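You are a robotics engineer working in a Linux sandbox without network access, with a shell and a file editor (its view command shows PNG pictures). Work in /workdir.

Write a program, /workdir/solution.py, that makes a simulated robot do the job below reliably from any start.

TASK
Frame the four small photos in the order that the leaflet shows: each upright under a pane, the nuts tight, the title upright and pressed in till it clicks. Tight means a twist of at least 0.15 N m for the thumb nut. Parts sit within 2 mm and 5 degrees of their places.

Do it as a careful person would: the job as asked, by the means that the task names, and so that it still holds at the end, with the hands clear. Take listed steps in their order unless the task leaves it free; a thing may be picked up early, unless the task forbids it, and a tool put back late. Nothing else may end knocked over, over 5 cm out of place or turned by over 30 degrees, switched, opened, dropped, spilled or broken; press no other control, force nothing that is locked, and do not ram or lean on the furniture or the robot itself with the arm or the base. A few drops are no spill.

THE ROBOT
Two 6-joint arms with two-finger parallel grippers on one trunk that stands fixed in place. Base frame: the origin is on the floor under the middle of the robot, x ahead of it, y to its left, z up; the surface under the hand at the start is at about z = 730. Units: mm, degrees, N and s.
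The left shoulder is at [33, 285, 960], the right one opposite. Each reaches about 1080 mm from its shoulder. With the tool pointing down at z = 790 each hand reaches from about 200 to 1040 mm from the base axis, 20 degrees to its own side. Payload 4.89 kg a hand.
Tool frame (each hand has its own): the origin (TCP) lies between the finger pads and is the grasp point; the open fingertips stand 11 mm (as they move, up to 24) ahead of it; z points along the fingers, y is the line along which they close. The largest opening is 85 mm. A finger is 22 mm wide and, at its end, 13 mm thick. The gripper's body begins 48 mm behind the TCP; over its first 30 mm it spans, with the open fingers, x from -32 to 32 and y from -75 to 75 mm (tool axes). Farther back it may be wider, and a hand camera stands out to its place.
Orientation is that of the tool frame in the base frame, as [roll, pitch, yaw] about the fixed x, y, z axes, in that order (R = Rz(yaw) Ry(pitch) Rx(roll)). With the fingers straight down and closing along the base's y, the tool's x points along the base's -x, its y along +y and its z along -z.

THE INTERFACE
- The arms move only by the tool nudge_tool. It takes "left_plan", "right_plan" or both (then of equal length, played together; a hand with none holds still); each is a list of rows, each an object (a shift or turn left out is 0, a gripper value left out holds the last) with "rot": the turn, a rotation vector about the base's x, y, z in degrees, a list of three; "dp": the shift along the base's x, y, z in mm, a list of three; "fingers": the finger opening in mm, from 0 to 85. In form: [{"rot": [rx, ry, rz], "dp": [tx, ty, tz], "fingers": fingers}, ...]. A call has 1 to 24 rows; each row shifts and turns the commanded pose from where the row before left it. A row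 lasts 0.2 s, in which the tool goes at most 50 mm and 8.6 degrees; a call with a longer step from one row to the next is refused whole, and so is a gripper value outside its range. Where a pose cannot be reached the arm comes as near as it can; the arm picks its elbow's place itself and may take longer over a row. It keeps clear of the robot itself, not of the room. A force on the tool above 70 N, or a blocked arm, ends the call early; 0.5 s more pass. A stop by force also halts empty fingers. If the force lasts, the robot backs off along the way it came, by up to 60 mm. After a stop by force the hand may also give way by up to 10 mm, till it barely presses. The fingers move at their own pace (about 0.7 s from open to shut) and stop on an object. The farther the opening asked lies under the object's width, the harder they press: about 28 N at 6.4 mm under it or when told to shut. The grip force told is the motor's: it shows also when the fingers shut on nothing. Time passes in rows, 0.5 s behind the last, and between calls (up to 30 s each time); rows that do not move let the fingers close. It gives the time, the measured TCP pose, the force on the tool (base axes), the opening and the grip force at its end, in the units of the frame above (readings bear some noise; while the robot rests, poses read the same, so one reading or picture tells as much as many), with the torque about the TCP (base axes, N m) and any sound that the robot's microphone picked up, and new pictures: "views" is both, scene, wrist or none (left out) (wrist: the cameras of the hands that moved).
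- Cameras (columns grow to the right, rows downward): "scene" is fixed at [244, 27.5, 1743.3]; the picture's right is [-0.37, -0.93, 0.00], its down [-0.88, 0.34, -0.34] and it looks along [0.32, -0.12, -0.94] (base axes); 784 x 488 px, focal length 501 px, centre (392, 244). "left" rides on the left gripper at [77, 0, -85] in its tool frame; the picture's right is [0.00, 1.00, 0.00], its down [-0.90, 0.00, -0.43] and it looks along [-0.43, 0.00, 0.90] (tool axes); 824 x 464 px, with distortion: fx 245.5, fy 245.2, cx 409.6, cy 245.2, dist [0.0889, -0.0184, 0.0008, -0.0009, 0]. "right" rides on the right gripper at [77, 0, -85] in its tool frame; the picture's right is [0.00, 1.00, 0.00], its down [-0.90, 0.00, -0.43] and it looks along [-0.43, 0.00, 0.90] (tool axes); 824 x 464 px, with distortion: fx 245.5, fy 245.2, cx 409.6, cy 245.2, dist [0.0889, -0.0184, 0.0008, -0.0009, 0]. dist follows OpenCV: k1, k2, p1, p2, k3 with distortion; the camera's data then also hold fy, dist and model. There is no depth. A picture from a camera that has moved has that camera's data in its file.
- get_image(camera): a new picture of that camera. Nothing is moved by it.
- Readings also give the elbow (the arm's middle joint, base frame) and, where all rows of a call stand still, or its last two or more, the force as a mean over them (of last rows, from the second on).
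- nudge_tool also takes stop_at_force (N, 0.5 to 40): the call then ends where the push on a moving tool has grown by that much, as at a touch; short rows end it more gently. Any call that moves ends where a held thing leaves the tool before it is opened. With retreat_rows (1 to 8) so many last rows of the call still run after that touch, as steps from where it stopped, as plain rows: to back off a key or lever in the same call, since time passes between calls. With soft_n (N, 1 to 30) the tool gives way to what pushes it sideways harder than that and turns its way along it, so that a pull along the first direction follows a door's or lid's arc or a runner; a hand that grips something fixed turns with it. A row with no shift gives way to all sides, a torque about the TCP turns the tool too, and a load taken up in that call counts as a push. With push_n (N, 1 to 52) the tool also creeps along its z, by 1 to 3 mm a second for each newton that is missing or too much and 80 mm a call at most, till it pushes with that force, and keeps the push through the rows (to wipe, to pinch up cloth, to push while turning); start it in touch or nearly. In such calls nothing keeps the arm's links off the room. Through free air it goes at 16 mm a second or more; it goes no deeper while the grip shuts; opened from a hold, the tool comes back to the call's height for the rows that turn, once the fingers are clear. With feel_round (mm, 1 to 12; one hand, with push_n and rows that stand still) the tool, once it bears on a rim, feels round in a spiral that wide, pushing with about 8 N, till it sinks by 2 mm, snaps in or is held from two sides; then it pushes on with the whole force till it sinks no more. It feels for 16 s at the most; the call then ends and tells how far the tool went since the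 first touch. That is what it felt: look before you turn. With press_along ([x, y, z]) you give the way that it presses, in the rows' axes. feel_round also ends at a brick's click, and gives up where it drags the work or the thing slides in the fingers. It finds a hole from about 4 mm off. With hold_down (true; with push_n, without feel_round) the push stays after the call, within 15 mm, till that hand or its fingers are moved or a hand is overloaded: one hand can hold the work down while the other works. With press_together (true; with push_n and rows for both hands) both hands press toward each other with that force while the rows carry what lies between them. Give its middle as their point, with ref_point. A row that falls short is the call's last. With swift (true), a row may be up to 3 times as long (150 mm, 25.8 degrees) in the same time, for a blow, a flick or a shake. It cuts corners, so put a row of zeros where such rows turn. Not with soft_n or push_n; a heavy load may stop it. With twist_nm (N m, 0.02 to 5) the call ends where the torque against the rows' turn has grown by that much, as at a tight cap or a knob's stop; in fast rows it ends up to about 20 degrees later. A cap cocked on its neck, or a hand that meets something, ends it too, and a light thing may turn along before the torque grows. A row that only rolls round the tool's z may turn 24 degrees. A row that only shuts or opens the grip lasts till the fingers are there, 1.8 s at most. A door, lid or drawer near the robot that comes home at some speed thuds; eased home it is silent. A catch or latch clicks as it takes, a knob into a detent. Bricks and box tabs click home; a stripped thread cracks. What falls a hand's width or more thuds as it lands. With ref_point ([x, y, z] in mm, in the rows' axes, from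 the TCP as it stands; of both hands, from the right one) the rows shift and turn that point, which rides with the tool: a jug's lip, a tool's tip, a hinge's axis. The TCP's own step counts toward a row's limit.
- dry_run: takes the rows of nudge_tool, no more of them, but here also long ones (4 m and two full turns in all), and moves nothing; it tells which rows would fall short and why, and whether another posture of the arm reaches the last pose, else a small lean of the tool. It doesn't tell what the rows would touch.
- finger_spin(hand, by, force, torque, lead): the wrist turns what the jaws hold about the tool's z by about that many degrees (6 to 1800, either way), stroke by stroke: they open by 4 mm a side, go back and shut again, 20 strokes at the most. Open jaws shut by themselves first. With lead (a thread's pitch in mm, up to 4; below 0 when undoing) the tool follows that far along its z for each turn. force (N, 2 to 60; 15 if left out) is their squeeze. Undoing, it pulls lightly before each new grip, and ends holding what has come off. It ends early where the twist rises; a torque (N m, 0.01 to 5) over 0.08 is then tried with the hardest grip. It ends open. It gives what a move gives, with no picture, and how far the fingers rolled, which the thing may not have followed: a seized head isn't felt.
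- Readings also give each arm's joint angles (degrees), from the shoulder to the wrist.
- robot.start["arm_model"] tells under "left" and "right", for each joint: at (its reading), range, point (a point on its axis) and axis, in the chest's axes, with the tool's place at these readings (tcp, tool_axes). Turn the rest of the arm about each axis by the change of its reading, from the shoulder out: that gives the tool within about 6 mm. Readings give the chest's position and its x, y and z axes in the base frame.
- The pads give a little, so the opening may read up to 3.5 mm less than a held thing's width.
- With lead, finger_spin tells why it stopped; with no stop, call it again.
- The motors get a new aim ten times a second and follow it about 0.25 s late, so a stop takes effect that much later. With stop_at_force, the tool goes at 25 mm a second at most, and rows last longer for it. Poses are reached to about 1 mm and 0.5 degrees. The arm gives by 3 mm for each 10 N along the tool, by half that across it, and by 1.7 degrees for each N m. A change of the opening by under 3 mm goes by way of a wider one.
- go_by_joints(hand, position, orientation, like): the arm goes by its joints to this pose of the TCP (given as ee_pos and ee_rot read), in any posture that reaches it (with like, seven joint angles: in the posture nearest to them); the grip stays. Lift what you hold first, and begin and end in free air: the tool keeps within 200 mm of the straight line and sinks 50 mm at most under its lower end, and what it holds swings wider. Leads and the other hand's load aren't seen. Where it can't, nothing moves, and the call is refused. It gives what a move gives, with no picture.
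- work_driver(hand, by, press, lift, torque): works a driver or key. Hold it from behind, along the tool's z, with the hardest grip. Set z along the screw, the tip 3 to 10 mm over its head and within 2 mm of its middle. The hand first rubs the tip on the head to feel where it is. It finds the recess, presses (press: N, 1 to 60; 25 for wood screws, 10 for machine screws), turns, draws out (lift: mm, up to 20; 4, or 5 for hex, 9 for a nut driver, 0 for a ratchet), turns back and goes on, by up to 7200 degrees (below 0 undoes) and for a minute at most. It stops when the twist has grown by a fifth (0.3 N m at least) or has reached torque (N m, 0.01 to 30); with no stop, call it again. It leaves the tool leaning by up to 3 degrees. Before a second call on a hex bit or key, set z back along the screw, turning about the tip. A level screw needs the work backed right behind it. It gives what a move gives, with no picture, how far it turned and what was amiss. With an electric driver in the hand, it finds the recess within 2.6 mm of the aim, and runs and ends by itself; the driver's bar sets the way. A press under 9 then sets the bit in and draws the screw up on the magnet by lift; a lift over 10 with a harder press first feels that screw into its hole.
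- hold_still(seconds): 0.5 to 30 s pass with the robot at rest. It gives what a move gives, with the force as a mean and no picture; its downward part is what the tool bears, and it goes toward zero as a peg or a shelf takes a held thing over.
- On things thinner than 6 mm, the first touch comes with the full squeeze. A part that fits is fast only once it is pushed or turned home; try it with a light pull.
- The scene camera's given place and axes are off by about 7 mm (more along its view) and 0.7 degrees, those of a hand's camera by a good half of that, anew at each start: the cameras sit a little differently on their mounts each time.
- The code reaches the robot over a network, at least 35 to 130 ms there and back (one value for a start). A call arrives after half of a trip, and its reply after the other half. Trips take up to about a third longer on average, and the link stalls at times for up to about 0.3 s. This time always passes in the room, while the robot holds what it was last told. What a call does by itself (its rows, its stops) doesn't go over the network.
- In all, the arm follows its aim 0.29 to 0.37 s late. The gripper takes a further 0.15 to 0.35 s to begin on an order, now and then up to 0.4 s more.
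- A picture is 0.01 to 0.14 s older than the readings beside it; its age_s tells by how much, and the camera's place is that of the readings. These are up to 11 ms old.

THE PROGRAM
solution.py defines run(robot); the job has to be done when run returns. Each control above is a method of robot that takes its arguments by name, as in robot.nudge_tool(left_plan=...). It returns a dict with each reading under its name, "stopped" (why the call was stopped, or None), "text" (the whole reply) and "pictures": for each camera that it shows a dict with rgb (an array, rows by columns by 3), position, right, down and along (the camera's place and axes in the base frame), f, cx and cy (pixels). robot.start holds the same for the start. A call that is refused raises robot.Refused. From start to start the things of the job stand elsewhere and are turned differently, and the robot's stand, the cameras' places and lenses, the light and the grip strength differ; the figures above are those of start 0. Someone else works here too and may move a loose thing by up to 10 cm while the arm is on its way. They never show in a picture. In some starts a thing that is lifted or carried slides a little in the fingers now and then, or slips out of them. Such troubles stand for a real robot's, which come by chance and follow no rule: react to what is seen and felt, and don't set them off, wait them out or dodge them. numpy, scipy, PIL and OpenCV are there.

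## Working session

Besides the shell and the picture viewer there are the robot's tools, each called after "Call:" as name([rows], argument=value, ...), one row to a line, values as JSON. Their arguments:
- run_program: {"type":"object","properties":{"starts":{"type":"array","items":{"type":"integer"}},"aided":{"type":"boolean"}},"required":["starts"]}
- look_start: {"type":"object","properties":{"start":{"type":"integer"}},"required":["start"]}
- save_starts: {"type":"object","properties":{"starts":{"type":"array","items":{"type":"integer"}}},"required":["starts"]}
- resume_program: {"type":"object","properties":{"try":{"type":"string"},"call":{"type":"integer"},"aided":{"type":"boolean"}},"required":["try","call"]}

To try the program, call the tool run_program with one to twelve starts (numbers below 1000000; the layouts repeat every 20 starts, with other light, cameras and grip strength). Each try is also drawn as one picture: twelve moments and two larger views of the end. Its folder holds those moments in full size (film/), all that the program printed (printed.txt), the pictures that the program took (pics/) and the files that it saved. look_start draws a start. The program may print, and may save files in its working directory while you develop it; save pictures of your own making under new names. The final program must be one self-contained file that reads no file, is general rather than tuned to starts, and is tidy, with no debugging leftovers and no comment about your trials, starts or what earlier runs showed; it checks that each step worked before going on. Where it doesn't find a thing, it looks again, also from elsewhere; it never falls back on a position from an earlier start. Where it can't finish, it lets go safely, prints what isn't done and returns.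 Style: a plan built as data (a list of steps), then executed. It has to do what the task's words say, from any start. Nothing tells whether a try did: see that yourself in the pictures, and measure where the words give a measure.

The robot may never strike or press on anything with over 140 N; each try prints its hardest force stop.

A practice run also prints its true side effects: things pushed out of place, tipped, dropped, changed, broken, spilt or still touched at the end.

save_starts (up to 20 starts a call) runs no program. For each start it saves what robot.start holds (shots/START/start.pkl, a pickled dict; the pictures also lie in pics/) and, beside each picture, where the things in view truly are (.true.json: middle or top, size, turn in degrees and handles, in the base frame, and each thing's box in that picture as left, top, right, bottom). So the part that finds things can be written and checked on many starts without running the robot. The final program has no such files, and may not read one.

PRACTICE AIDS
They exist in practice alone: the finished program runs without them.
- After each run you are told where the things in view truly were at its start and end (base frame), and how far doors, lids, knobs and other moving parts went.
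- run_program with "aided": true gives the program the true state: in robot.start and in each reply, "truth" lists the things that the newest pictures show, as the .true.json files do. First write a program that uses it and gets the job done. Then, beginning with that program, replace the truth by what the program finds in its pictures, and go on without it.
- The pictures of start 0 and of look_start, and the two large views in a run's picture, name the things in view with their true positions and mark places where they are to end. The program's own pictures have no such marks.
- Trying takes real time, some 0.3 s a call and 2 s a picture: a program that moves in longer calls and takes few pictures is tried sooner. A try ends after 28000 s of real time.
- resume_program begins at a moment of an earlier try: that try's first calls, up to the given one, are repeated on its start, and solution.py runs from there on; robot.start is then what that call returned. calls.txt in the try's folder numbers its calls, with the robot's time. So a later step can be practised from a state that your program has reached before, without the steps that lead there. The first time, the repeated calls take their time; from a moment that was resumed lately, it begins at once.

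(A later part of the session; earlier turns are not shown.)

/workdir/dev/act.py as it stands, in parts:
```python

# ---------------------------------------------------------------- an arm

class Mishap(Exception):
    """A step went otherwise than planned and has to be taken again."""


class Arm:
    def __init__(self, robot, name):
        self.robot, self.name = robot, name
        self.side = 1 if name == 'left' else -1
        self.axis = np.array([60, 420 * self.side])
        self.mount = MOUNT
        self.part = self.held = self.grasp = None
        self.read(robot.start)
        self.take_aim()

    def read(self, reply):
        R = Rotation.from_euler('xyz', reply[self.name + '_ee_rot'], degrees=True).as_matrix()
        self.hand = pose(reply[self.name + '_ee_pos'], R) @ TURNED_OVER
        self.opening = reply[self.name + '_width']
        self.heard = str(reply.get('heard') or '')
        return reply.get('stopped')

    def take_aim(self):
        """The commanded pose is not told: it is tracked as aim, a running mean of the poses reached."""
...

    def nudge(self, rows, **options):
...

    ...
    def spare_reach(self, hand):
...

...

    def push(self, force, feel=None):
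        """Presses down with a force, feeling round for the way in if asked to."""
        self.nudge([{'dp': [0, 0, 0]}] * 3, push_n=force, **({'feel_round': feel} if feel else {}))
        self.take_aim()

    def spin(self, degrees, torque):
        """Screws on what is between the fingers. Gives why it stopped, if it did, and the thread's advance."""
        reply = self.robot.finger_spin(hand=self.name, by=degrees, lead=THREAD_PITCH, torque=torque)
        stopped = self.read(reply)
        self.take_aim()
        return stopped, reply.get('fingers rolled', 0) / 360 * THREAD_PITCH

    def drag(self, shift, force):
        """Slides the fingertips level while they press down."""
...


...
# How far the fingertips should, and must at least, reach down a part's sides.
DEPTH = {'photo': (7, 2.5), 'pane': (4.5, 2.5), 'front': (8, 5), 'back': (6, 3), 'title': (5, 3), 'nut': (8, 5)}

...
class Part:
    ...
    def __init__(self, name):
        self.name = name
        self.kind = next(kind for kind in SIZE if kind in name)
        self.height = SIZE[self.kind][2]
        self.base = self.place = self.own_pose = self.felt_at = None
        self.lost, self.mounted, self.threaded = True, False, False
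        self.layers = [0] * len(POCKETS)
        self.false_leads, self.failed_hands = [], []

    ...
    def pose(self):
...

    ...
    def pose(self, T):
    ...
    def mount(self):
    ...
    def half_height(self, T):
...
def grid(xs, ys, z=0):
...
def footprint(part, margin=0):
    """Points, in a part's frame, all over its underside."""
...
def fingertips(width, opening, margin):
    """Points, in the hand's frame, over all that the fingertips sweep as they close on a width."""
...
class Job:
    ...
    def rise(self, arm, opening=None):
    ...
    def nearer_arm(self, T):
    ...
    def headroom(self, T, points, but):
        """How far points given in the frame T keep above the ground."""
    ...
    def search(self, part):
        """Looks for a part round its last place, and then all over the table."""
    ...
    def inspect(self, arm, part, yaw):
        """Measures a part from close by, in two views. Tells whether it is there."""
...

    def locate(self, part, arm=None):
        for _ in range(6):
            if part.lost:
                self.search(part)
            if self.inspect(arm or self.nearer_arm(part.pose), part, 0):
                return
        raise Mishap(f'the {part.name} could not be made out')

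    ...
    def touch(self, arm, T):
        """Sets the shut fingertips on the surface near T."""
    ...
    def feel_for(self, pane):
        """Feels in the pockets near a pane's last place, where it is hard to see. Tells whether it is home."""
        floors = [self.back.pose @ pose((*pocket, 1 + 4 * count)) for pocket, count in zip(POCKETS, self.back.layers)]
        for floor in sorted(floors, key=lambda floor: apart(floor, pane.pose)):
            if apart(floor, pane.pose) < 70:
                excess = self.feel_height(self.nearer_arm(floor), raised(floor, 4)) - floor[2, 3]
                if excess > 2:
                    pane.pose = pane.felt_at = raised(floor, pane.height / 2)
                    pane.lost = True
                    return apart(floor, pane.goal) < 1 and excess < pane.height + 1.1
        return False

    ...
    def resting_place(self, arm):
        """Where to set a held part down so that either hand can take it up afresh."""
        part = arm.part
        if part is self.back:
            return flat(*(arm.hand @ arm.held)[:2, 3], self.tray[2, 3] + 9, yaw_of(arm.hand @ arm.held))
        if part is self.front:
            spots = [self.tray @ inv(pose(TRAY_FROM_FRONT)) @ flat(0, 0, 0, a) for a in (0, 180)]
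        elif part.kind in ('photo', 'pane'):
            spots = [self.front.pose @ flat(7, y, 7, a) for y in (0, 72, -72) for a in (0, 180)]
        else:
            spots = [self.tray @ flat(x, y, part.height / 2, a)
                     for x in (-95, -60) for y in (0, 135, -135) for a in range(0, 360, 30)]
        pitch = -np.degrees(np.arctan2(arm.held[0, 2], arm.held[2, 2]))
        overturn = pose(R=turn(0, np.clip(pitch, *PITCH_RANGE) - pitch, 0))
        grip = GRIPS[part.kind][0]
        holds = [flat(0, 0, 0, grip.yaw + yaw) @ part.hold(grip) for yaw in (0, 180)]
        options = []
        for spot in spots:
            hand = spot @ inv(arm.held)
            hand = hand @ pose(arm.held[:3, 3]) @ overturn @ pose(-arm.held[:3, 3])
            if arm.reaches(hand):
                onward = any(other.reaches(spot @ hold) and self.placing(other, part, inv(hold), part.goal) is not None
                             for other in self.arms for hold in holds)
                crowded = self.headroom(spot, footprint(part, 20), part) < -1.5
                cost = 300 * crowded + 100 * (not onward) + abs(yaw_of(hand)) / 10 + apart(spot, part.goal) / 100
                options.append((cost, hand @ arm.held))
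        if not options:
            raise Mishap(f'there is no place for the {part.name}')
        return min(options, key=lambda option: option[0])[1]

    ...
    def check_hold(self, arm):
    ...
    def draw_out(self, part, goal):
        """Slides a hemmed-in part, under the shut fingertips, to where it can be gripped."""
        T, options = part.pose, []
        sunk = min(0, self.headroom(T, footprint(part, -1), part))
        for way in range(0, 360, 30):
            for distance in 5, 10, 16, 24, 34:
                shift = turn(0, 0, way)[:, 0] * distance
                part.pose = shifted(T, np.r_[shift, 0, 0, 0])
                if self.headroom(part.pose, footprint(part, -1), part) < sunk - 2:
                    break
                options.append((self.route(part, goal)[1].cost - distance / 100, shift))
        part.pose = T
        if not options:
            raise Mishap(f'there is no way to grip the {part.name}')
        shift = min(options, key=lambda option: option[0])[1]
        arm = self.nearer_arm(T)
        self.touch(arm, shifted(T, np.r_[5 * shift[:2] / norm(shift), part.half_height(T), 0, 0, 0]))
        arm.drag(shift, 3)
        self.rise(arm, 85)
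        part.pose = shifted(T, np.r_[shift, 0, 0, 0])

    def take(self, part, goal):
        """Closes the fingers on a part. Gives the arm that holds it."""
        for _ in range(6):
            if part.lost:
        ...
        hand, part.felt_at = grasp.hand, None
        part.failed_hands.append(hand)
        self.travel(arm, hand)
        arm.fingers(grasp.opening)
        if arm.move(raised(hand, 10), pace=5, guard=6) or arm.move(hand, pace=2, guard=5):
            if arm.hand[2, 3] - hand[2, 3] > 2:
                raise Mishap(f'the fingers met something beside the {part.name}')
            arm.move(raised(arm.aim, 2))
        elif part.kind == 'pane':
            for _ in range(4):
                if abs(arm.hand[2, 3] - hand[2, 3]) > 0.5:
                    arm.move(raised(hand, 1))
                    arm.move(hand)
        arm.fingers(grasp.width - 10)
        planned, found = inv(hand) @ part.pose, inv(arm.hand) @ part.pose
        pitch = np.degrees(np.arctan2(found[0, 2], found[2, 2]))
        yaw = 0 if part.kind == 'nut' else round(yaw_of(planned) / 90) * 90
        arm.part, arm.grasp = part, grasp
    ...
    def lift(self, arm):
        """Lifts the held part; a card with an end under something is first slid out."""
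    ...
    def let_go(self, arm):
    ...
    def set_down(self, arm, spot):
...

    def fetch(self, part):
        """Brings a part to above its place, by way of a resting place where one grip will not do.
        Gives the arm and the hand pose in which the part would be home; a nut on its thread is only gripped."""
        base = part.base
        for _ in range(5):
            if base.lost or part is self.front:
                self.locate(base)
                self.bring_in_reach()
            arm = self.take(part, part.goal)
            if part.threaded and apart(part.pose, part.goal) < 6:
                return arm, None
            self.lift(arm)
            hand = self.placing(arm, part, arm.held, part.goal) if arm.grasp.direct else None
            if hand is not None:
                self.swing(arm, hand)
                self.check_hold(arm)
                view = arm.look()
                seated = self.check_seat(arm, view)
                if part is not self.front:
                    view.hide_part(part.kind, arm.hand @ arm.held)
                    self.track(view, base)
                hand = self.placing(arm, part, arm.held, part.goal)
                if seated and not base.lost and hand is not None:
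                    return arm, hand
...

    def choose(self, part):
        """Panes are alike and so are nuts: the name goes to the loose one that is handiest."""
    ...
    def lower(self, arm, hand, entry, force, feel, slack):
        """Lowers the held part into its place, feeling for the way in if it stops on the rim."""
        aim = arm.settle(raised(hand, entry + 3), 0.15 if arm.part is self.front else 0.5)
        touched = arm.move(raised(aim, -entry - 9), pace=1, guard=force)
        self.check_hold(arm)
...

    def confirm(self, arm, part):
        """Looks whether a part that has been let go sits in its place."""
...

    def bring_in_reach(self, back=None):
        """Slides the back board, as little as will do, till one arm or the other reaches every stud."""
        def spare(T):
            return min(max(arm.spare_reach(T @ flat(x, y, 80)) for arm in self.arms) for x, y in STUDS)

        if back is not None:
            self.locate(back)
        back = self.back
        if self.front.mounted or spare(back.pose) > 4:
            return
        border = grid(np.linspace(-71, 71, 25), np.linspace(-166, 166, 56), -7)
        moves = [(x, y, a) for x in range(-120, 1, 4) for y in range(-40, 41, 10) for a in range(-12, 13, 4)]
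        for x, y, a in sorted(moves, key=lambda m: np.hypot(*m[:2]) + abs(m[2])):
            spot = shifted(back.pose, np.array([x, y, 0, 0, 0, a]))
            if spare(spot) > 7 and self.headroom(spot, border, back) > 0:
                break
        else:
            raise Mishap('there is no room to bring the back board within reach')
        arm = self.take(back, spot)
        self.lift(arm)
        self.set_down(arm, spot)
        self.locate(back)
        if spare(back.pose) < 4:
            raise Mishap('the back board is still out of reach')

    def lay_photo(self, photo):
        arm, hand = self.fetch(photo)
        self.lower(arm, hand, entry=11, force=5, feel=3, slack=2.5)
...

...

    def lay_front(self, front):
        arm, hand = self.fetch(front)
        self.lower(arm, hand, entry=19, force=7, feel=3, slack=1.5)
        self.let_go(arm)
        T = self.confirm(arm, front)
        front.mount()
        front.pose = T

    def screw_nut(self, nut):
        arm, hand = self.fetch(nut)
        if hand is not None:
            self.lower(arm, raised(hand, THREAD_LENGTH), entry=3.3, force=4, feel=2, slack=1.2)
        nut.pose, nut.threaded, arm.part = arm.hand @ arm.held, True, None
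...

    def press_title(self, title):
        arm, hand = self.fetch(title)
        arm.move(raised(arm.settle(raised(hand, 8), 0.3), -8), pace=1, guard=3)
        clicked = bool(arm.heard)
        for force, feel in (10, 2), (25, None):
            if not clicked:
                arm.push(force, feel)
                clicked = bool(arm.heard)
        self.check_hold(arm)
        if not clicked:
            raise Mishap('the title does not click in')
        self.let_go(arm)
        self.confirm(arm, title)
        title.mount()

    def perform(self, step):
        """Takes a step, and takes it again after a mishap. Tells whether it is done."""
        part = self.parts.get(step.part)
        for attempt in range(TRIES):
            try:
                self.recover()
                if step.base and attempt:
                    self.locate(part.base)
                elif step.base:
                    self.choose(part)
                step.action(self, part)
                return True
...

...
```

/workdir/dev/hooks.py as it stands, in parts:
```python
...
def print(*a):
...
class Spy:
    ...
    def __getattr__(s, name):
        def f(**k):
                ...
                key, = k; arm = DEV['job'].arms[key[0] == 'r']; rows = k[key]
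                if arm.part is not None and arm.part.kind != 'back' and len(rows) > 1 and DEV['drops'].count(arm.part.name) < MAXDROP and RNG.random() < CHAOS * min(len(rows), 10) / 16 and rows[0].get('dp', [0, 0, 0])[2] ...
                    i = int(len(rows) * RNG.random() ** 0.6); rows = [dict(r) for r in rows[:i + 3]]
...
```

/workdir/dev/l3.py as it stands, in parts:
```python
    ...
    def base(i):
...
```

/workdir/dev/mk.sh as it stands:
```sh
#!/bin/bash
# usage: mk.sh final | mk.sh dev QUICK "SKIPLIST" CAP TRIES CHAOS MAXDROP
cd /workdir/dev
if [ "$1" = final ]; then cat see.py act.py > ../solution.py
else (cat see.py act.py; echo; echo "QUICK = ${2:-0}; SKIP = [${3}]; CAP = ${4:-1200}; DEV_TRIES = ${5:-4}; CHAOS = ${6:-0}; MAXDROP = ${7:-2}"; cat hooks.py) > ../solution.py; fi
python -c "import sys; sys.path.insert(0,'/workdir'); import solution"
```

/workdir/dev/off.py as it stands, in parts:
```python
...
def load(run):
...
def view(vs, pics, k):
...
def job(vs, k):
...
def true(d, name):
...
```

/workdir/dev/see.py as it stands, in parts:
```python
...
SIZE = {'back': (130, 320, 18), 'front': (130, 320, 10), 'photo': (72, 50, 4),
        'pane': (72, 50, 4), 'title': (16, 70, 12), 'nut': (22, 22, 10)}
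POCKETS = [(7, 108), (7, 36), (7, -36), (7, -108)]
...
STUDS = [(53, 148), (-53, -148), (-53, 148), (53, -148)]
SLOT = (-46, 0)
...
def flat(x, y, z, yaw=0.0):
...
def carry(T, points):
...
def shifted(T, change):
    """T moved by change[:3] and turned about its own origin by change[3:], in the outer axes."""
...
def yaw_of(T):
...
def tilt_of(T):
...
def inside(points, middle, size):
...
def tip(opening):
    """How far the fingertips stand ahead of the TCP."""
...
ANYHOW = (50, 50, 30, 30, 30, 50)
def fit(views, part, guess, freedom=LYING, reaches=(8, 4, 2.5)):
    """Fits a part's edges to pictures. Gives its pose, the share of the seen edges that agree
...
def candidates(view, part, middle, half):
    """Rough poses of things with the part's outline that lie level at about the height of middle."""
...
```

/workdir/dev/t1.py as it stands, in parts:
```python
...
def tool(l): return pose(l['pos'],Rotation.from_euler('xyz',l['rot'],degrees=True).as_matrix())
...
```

```bash
cd /workdir/dev; python - <<'E'
s=open('act.py').read()
def rep(old,new):
    global s
    assert s.count(old)==1,(s.count(old),old); s=s.replace(old,new)
def between(a,b,new):
    global s
    i=s.index(a); k=s.index(b,i); s=s[:i]+new+s[k:]

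# click and push
rep("        self.part = self.held = self.grasp = None\n","        self.part = self.held = self.grasp = None\n        self.clicked = False\n")
rep("        self.heard = str(reply.get('heard') or '')\n","        self.clicked |= bool(re.search('snap|click', str(reply.get('heard'))))\n")
between("    def push(self","    def spin(self",'''    def push(self, force, feel=None):
        """Presses down with a force, feeling round for the way in if asked to."""
        stopped = self.nudge([{'dp': [0, 0, 0]}] * 3, push_n=force, **({'feel_round': feel} if feel else {}))
        self.take_aim()
        self.aim[2, 3] -= 0 if stopped else GIVE * force

''')
rep("class Mishap(Exception):","GIVE = 0.5  # mm by which the commanded pose lies under the hand for each newton of push\n\n\nclass Mishap(Exception):")
rep("# ---------------------------------------------------------------- an arm\n\n","# ---------------------------------------------------------------- an arm\n\n")
between("    def press_title(self","    def perform(self",'''    def press_title(self, title):
        """Presses the title in while holding it and, where that is not enough, with the fingertips."""
        for arm in self.arms:
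            arm.clicked = False
        arm, hand = self.fetch(title)
        self.lower(arm, hand, entry=5, force=4, feel=2, slack=4)
        if not arm.clicked:
            arm.push(10, 2)
        self.check_hold(arm)
        self.let_go(arm)
        self.confirm(arm, title)
        for y, force in (0, 15), (-20, 20), (20, 20), (0, 35):
            if not arm.clicked:
                self.touch(arm, title.goal @ pose((0, y, title.height / 2)))
                arm.push(force)
                self.rise(arm)
        if not arm.clicked:
            raise Mishap('the title does not click in')
        title.mount()

''')
rep("'title': (5, 3)","'title': (4.5, 3)")
rep("        elif part.kind == 'pane':\n            for _ in range(4):","        elif part.kind in ('pane', 'title'):\n            for _ in range(4):")

# stale bases, a front that covers the back
rep("        self.lost, self.mounted, self.threaded = True, False, False\n","        self.lost = self.stale = True\n        self.mounted = self.threaded = False\n")
rep("""            if self.inspect(arm or self.nearer_arm(part.pose), part, 0):
                return
""","""            if self.inspect(self.nearer_arm(part.pose), part, 0):
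                part.stale = False
                return
""")
rep("    def locate(self, part, arm=None):","    def locate(self, part):")
rep("""            if base.lost or part is self.front:
                self.locate(base)
                self.bring_in_reach()
            arm = self.take(part, part.goal)
""","""            covering = part is self.front and self.covers_back()
            if (base.lost or base.stale) and not covering:
                self.locate(base)
                self.bring_in_reach()
            arm = self.take(part, part.goal)
""")
rep("if arm.grasp.direct else None\n            if hand is not None:\n                self.swing","if arm.grasp.direct and not covering else None\n            if hand is not None:\n                self.swing")
rep("    def fetch(self, part):",'''    def covers_back(self):
        outline_on_back = carry(inv(self.back.pose) @ self.front.pose, footprint(self.front))
        return inside(outline_on_back, 0, SIZE['back']).any()

    def fetch(self, part):''')
between("    def lay_front(self","    def screw_nut(self",'''    def lay_front(self, front):
        self.back.stale = True
        self.locate(front)
        if norm((front.pose - front.goal)[:3, 3]) > 4 or tilt_of(front.pose) > 1.5:
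            arm, hand = self.fetch(front)
            self.lower(arm, hand, entry=19, force=7, feel=3, slack=1.5)
            self.let_go(arm)
            front.pose = self.confirm(arm, front)
        self.back.pose = front.pose @ inv(front.place)
        front.mount()

''')
rep("""                if step.base and attempt:
                    self.locate(part.base)
                elif step.base:
                    self.choose(part)
""","""                if step.base and attempt:
                    part.base.stale = True
                elif step.base:
                    self.choose(part)
""")
rep("""        floors = [self.back.pose @""","""        if self.back.stale:
            self.locate(self.back)
        floors = [self.back.pose @""")

# reach
between("    def bring_in_reach(self","    def lay_photo(self",'''    def bring_in_reach(self, back=None):
        """Moves the back board, as little as will do, till one arm or the other reaches every place on it."""
        def spare(T):
            places = [T @ flat(x, y, 80) for x, y in (*STUDS, *POCKETS, SLOT)]
            return min(max(arm.spare_reach(place) for arm in self.arms) for place in places)

        if back is not None:
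            self.locate(back)
        back = self.back
        if self.front.mounted or spare(back.pose) > 6:
            return
        border = grid(np.linspace(-71, 71, 25), np.linspace(-166, 166, 56), -7)
        moves = [(x, y, a) for x in range(-120, 1, 4) for y in range(-40, 41, 10) for a in range(-16, 17, 4)]
        for x, y, a in sorted(moves, key=lambda m: np.hypot(*m[:2]) + abs(m[2])):
            spot = shifted(back.pose, np.array([x, y, 0, 0, 0, a]))
            if spare(spot) > 14 and self.headroom(spot, border, back) > 0:
                break
        else:
            raise Mishap('there is no room to bring the back board within reach')
        arm = self.take(back, spot)
        self.lift(arm)
        self.set_down(arm, spot)
        self.locate(back)
        if spare(back.pose) < 6:
            raise Mishap('the back board is still out of reach')

''')

# drawing out
rep("""        self.touch(arm, shifted(T, np.r_[5 * shift[:2] / norm(shift), part.half_height(T), 0, 0, 0]))
        arm.drag(shift, 3)
        self.rise(arm, 85)
        part.pose = shifted(T, np.r_[shift, 0, 0, 0])
""","""        self.touch(arm, shifted(T, np.r_[5 * shift[:2] / norm(shift), part.half_height(T), 0, 0, 0]))
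        if arm.hand[2, 3] - tip(0) > T[2, 3] + part.half_height(T) + 2:
            raise Mishap(f'the fingertips do not get down to the {part.name}')
        arm.drag(shift, 2)
        self.rise(arm, 85)
        part.pose = shifted(T, np.r_[shift, 0, 0, 0])
        self.locate(self.front if self.front.mounted else part)
""")
open('act.py','w').write(s)
E
cat > r2.py <<'E'
from off import *
for run,k in (('015_start105',14),('014_start99',14)):
    vs, pics = load(run); j = job(vs, k)
    j.take = lambda back, spot: (print(run, (spot-back.pose)[:2,3], yaw_of(spot)-yaw_of(back.pose)), 1/0)
    try: j.bring_in_reach()
    except ZeroDivisionError: pass
E
python r2.py; grep -n "look \|TEST DROP" /workdir/runs/015_start101/notes.txt | sed -n 14,40p | tr '\n' ';'
```

```text
43:  64.3     look 13;63: 102.7     look 14;65: 104.0     look 15;81: 105.8     look 16;83: 107.2     look 17;90: 109.6     look 18;92: 111.0     look 19;104: 123.2       . 58 l nudge_ 4 [0. 0. 6.] [36]  -> [527.3  44.5 778.6] [-180.    -0.2  179.1] F [ 0.1 -0.5  0. ] w 38.2 TEST DROP  ;105: 123.2 PRINT front: TEST DROP;109: 128.1     look 20;111: 129.4     look 21;118: 131.1     look 22;120: 132.4     look 23;127: 134.8     look 24;129: 136.4     look 25;132: 140.0     look 26;134: 141.3     look 27;148: 156.6       . 85 l nudge_ 5 [177.   -3.2   0.3] [36]  -> [703.   42.8 807.5] [-179.9    0.5  179.5] F [ 0.4 -0.4  0.3] w 38.3 TEST DROP  ;149: 156.6 PRINT front: TEST DROP;152: 159.6     look 28;154: 160.9     look 29;160: 163.1     look 30;162: 164.4     look 31;164: 168.8     look 32;166: 170.3     look 33;169: 175.2     look 34;171: 176.5     look 35;Traceback (most recent call last):
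  File "/workdir/dev/r2.py", line 5, in <module>
    try: j.bring_in_reach()
         ~~~~~~~~~~~~~~~~^^
  File "sol", line 1297, in bring_in_reach
off.Mishap: there is no room to bring the back board within reach
```

```bash
cd /workdir/dev; cat > r3.py <<'E'
from off import *
for run,k in (('015_start105',14),('014_start99',14)):
    vs, pics = load(run); j = job(vs, k); back=j.back
    print(run, back.pose[:3,3], yaw_of(back.pose), j.tray[:3,3])
    def spare(T):
        places = [T @ flat(x, y, 80) for x, y in (*STUDS, *POCKETS, SLOT)]
        return min(max(arm.spare_reach(place) for arm in j.arms) for place in places)
    border = grid(np.linspace(-71, 71, 25), np.linspace(-166, 166, 56), -7)
    out=[]
    for x in range(-80,1,4):
      for y in range(-50,51,5):
        for a in range(-24,25,2):
            spot = shifted(back.pose, np.array([x, y, 0, 0, 0, a]))
            sp=spare(spot)
            if sp>6 and j.headroom(spot,border,back)>0: out.append((np.hypot(x,y)+abs(a),round(sp),x,y,a))
    best=0
    for o in sorted(out):
        if o[1]>best: best=o[1]; print('  ',o)
        if best>25: break
E
python r3.py
```

```text
015_start105 [893.1 -93.8 747.5] 179.79397271303978 [775.1  -0.3 738.9]
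   (np.float64(38.44292530665578), 8, -28, -5, 10)
   (np.float64(39.732137494637016), 9, -28, -10, 10)
   (np.float64(43.76476034853718), 11, -28, -15, 12)
   (np.float64(45.52610922848042), 13, -32, -10, 12)
   (np.float64(47.34119409414458), 15, -32, -15, 12)
   (np.float64(51.36308338453881), 16, -36, -10, 14)
014_start99 [ 842.  -124.1  746.8] -0.9482354634137633 [ 759.3 -123.2  739.2]
   (np.float64(6.0), 9, 0, 0, 6)
   (np.float64(8.0), 14, 0, 0, 8)
   (np.float64(10.0), 20, 0, 0, 10)
   (np.float64(12.0), 25, 0, 0, 12)
   (np.float64(14.0), 30, 0, 0, 14)
```

```bash
cd /workdir/dev; python - <<'E'
s=open('act.py').read()
def between(a,b,new):
    global s
    i=s.index(a); k=s.index(b,i); s=s[:i]+new+s[k:]
between("        moves = [(x, y, a) for x in range(-120","        arm = self.take(back, spot)",'''        options = []
        for x, y, a in product(range(-96, 1, 4), range(-40, 41, 5), range(-16, 17, 2)):
            spot = shifted(back.pose, np.array([x, y, 0, 0, 0, a]))
            if (margin := spare(spot)) > 7:
                options.append((np.hypot(x, y) + abs(a) + 3 * max(0, 18 - margin), spot))
        options.sort(key=lambda option: option[0])
        spot = next((spot for _, spot in options if self.headroom(spot, border, back) > 0), None)
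        if spot is None:
            raise Mishap('there is no room to bring the back board within reach')
''')
open('act.py','w').write(s)
E
time python r2.py; python mont.py 015_start101:28 015_start101:29 015_start101:30 015_start101:31;  python - <<'E'
import pickle
vs=pickle.load(open('/workdir/runs/015_start101/views.pkl','rb'))
print([t for t in vs[30]['truth'] if 'front' in t['name']], [ (k,vs[k]['hand'][:3,3].round()) for k in range(28,44)])
E
```

```text
015_start105 [-36. -10.] -346.0
014_start99 [0. 0.] 9.999999999999998
[{'name': 'four-window front', 'centre': [669.0, 43.0, 777.0], 'size': [320.0, 130.0, 10.0], 'yaw': -91.0, 'tilt': 14, 'foot_top_z': [757.0, 798.0]}] [(28, array([720.,  82., 879.])), (29, array([721.,  41., 848.])), (30, array([725.,   3., 978.])), (31, array([725.,  83., 978.])), (32, array([822.,   1., 978.])), (33, array([824.,  80., 978.])), (34, array([720.,  80., 878.])), (35, array([720.,  42., 848.])), (36, array([726.,   3., 978.])), (37, array([728.,  83., 978.])), (38, array([822.,   0., 978.])), (39, array([824.,  80., 976.])), (40, array([592.,   7., 980.])), (41, array([592.,  86., 979.])), (42, array([ 821., -248.,  979.])), (43, array([ 821., -166.,  978.]))]
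real	0m9.226s
user	0m9.227s
sys	0m0.159s
```

View /tmp/v.png

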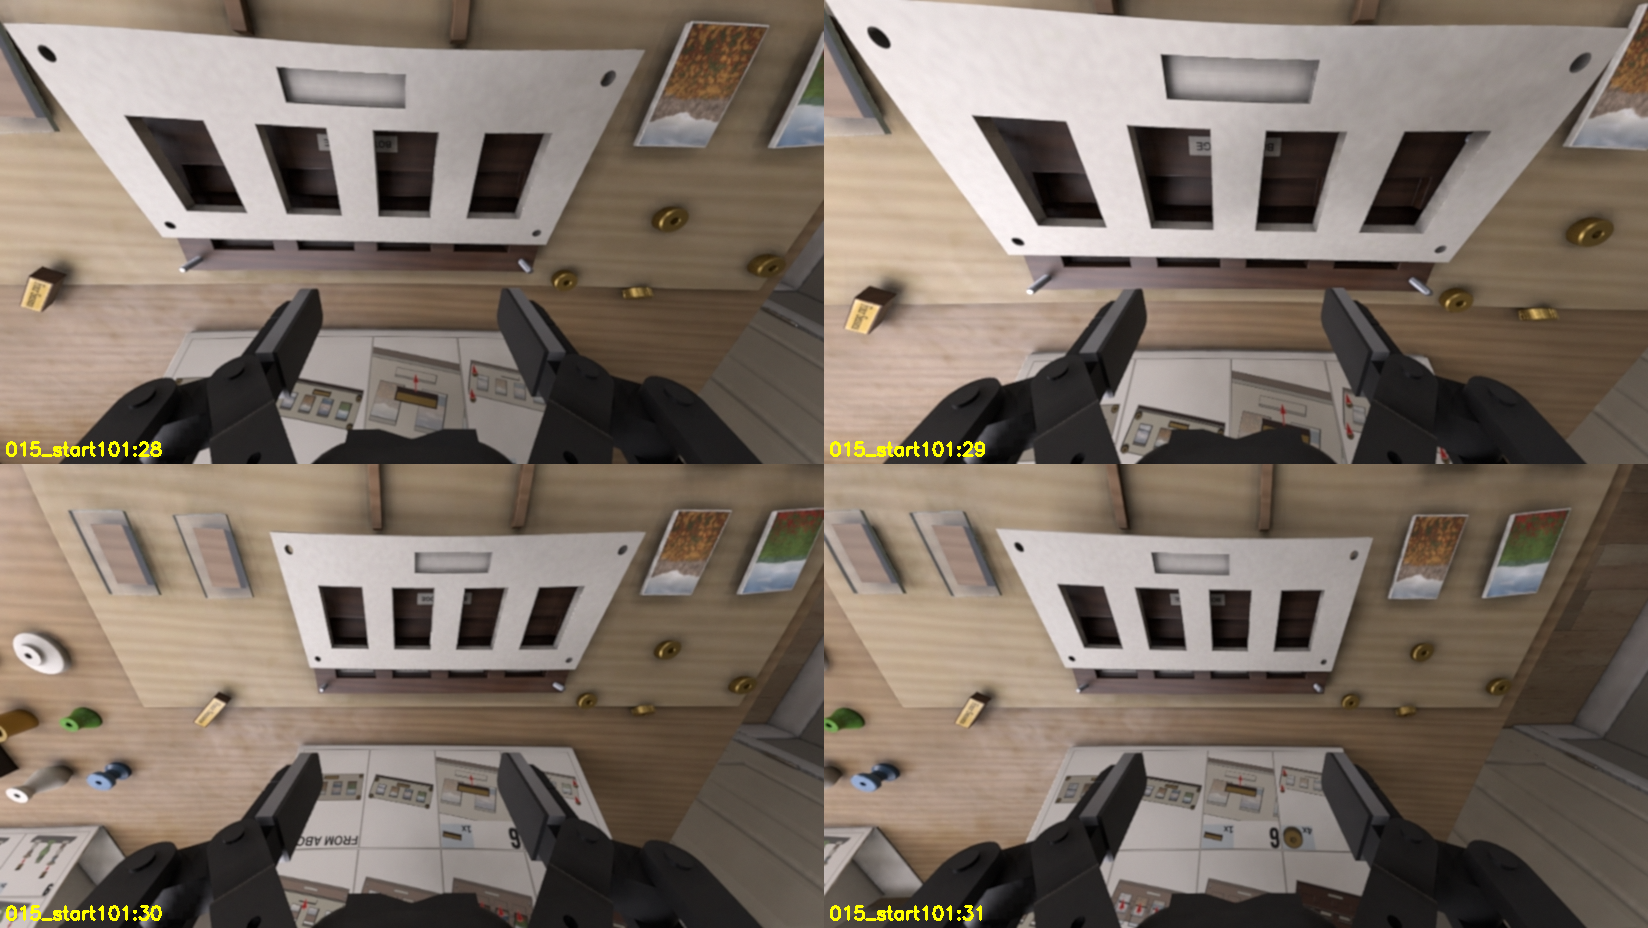

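```bash
cd /workdir/dev; cat > f1.py <<'E'
from off import *
import time
for run,k in (('015_start101',30),('015_start101',32),('015_start101',40),('015_start102',34)):
    vs, pics = load(run); j = job(vs, k); f=j.front
    views=[view(vs,pics,k),view(vs,pics,k+1)]
    print(run,k,true(vs[k],'front'),vs[k]['hand'][:3,3])
    for dz in (0,15,30):
      for v in views[:1]:
        for T,s in candidates(v,f,(*v.tool[:2,3],j.tray[2,3]+15+dz),(230,300))[:2]:
            t0=time.time()
            U,a,i=fit(views,f,T,(20,20,5,12,12,9)); V,b,i2=fit(views,f,T,ANYHOW,(16,12,8,4,2.5))
            print('  ',dz,T[:3,3],yaw_of(T).round(),round(s,2),'->',U[:3,3],round(tilt_of(U)),round(a,2),'|',V[:3,3],round(tilt_of(V)),round(b,2),round(time.time()-t0,2))
E
python f1.py
```

```text
015_start101 30 [(array([669.,  43., 777.]), 14, -1.0)] [725.2   3.4 977.8]
   0 [671.2  47.4 753.1] -3.0 0.63 -> [669.2  43.1 776.9] 13 0.99 | [669.2  43.1 776.9] 13 0.99 0.17
   0 [667.2 -28.6 753.1] -3.0 0.5 -> [667.5 -28.9 777.3] 13 0.72 | [667.5 -28.9 777.5] 13 0.72 0.15
   15 [667.2  43.4 768.1] 0.0 0.8 -> [669.2  43.1 776.9] 13 0.99 | [669.2  43.1 776.9] 13 0.99 0.15
   15 [667.2 -28.6 768.1] -3.0 0.65 -> [667.5 -28.9 777.4] 13 0.72 | [667.5 -28.9 777.5] 13 0.72 0.19
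   30 [667.2  43.4 783.1] 0.0 0.72 -> [669.2  43.1 776.9] 13 0.99 | [669.2  43.1 776.9] 13 0.99 0.29
   30 [667.2 -28.6 783.1] -3.0 0.57 -> [667.5 -28.9 777.5] 13 0.72 | [667.5 -28.9 777.5] 13 0.72 0.28
015_start101 32 [(array([669.,  43., 777.]), 14, -1.0)] [821.9   1.1 978.4]
   0 [667.9  45.1 753.1] -3.0 0.48 -> [669.4  43.1 776.1] 13 1.0 | [669.5  43.1 776.2] 13 1.0 0.19
   0 [667.9 117.1 753.1] 0.0 0.38 -> [671.  115.2 775.6] 12 0.76 | [671.1 115.1 775.9] 13 0.76 0.17
   15 [671.9  45.1 768.1] -3.0 0.54 -> [669.5  43.1 776.2] 13 1.0 | [669.5  43.1 776.2] 13 1.0 0.14
   15 [671.9 117.1 768.1] -3.0 0.42 -> [671.  115.1 775.8] 12 0.76 | [671.1 115.1 775.9] 13 0.76 0.14
   30 [671.9  41.1 783.1] 0.0 0.45 -> [669.5  43.1 776.3] 13 1.0 | [669.5  43.1 776.2] 13 1.0 0.15
   30 [671.9 -30.9 783.1] 0.0 0.37 -> [667.8 -28.9 776.9] 13 0.77 | [667.8 -28.9 776.8] 14 0.77 0.13
015_start101 40 [(array([669.,  43., 777.]), 14, -1.0)] [591.9   7.  979.7]
   0 [681.9  43.  753.1] -3.0 0.56 -> [669.5  43.2 776.6] 13 0.99 | [669.5  43.2 776.7] 13 0.99 0.16
   0 [677.9 -29.  753.1] -3.0 0.46 -> [667.9 -29.  776.8] 13 0.74 | [667.8 -28.9 777. ] 13 0.74 0.14
   15 [673.9  43.  768.1] -3.0 0.63 -> [669.5  43.2 776.7] 13 0.99 | [669.5  43.2 776.7] 13 0.99 0.19
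   15 [669.9 -29.  768.1] 0.0 0.51 -> [667.8 -28.9 777. ] 13 0.74 | [667.8 -28.9 777. ] 13 0.74 0.19
   30 [673.9  43.  783.1] 0.0 0.53 -> [669.5  43.2 776.7] 13 0.99 | [669.5  43.2 776.7] 13 0.99 0.19
   30 [669.9 -29.  783.1] -3.0 0.44 -> [671.9 -29.2 775.1] 4 0.46 | [667.8 -28.9 777. ] 13 0.74 0.19
015_start102 34 [(array([807., 101., 762.]), 0, 0.0)] [895.  150.8 976.4]
   0 [809.   98.8 753.3] 0.0 0.79 -> [807.3 100.4 762. ] 0 0.99 | [807.3 100.4 762. ] 0 0.99 0.26
   0 [809.   26.8 753.3] 0.0 0.59 -> [807.2  28.3 762.3] 0 0.73 | [807.2  28.3 762.4] 0 0.73 0.24
   15 [809.  102.8 768.3] 0.0 0.84 -> [807.3 100.4 762. ] 0 0.99 | [807.3 100.4 762. ] 0 0.99 0.23
   15 [809.   30.8 768.3] 0.0 0.63 -> [807.2  28.3 762.4] 0 0.73 | [807.2  28.3 762.4] 0 0.73 0.24
   30 [809.  106.8 783.3] 0.0 0.6 -> [807.3 100.4 762. ] 0 0.99 | [807.3 100.4 762. ] 0 0.99 0.22
   30 [805.   38.8 783.3] 0.0 0.52 -> [807.2  28.3 762.5] 0 0.73 | [807.2  28.3 762.4] 0 0.73 0.26
```

```bash
cd /workdir/dev; python - <<'E'
s=open('act.py').read()
def rep(old,new):
    global s
    assert s.count(old)==1,(s.count(old),old); s=s.replace(old,new)
rep("0.15 if arm.part is self.front else 0.5)","{'front': 0.15, 'title': 0.3}.get(arm.part.kind, 0.5))")
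rep("        if norm((front.pose - front.goal)[:3, 3]) > 4 or tilt_of(front.pose) > 1.5:\n",
    "        astray = inv(front.goal) @ front.pose\n        if norm(astray[:3, 3]) > 4 or tilt_of(astray) > 1.5 or abs(yaw_of(astray)) > 3:\n")
open('act.py','w').write(s)
s=open('hooks.py').read()
rep("arm.part.kind != 'back' and","arm.part.kind in KINDS and")
open('hooks.py','w').write(s)
s=open('mk.sh').read()
rep('MAXDROP = ${7:-2}"','MAXDROP = ${7:-2}; KINDS = \'${8:-photo pane front nut title}\'"')
open('mk.sh','w').write(s)
E
./mk.sh dev 1 "" 1900 10 0.9 2 "front nut title"
```

```text
(no output)
```

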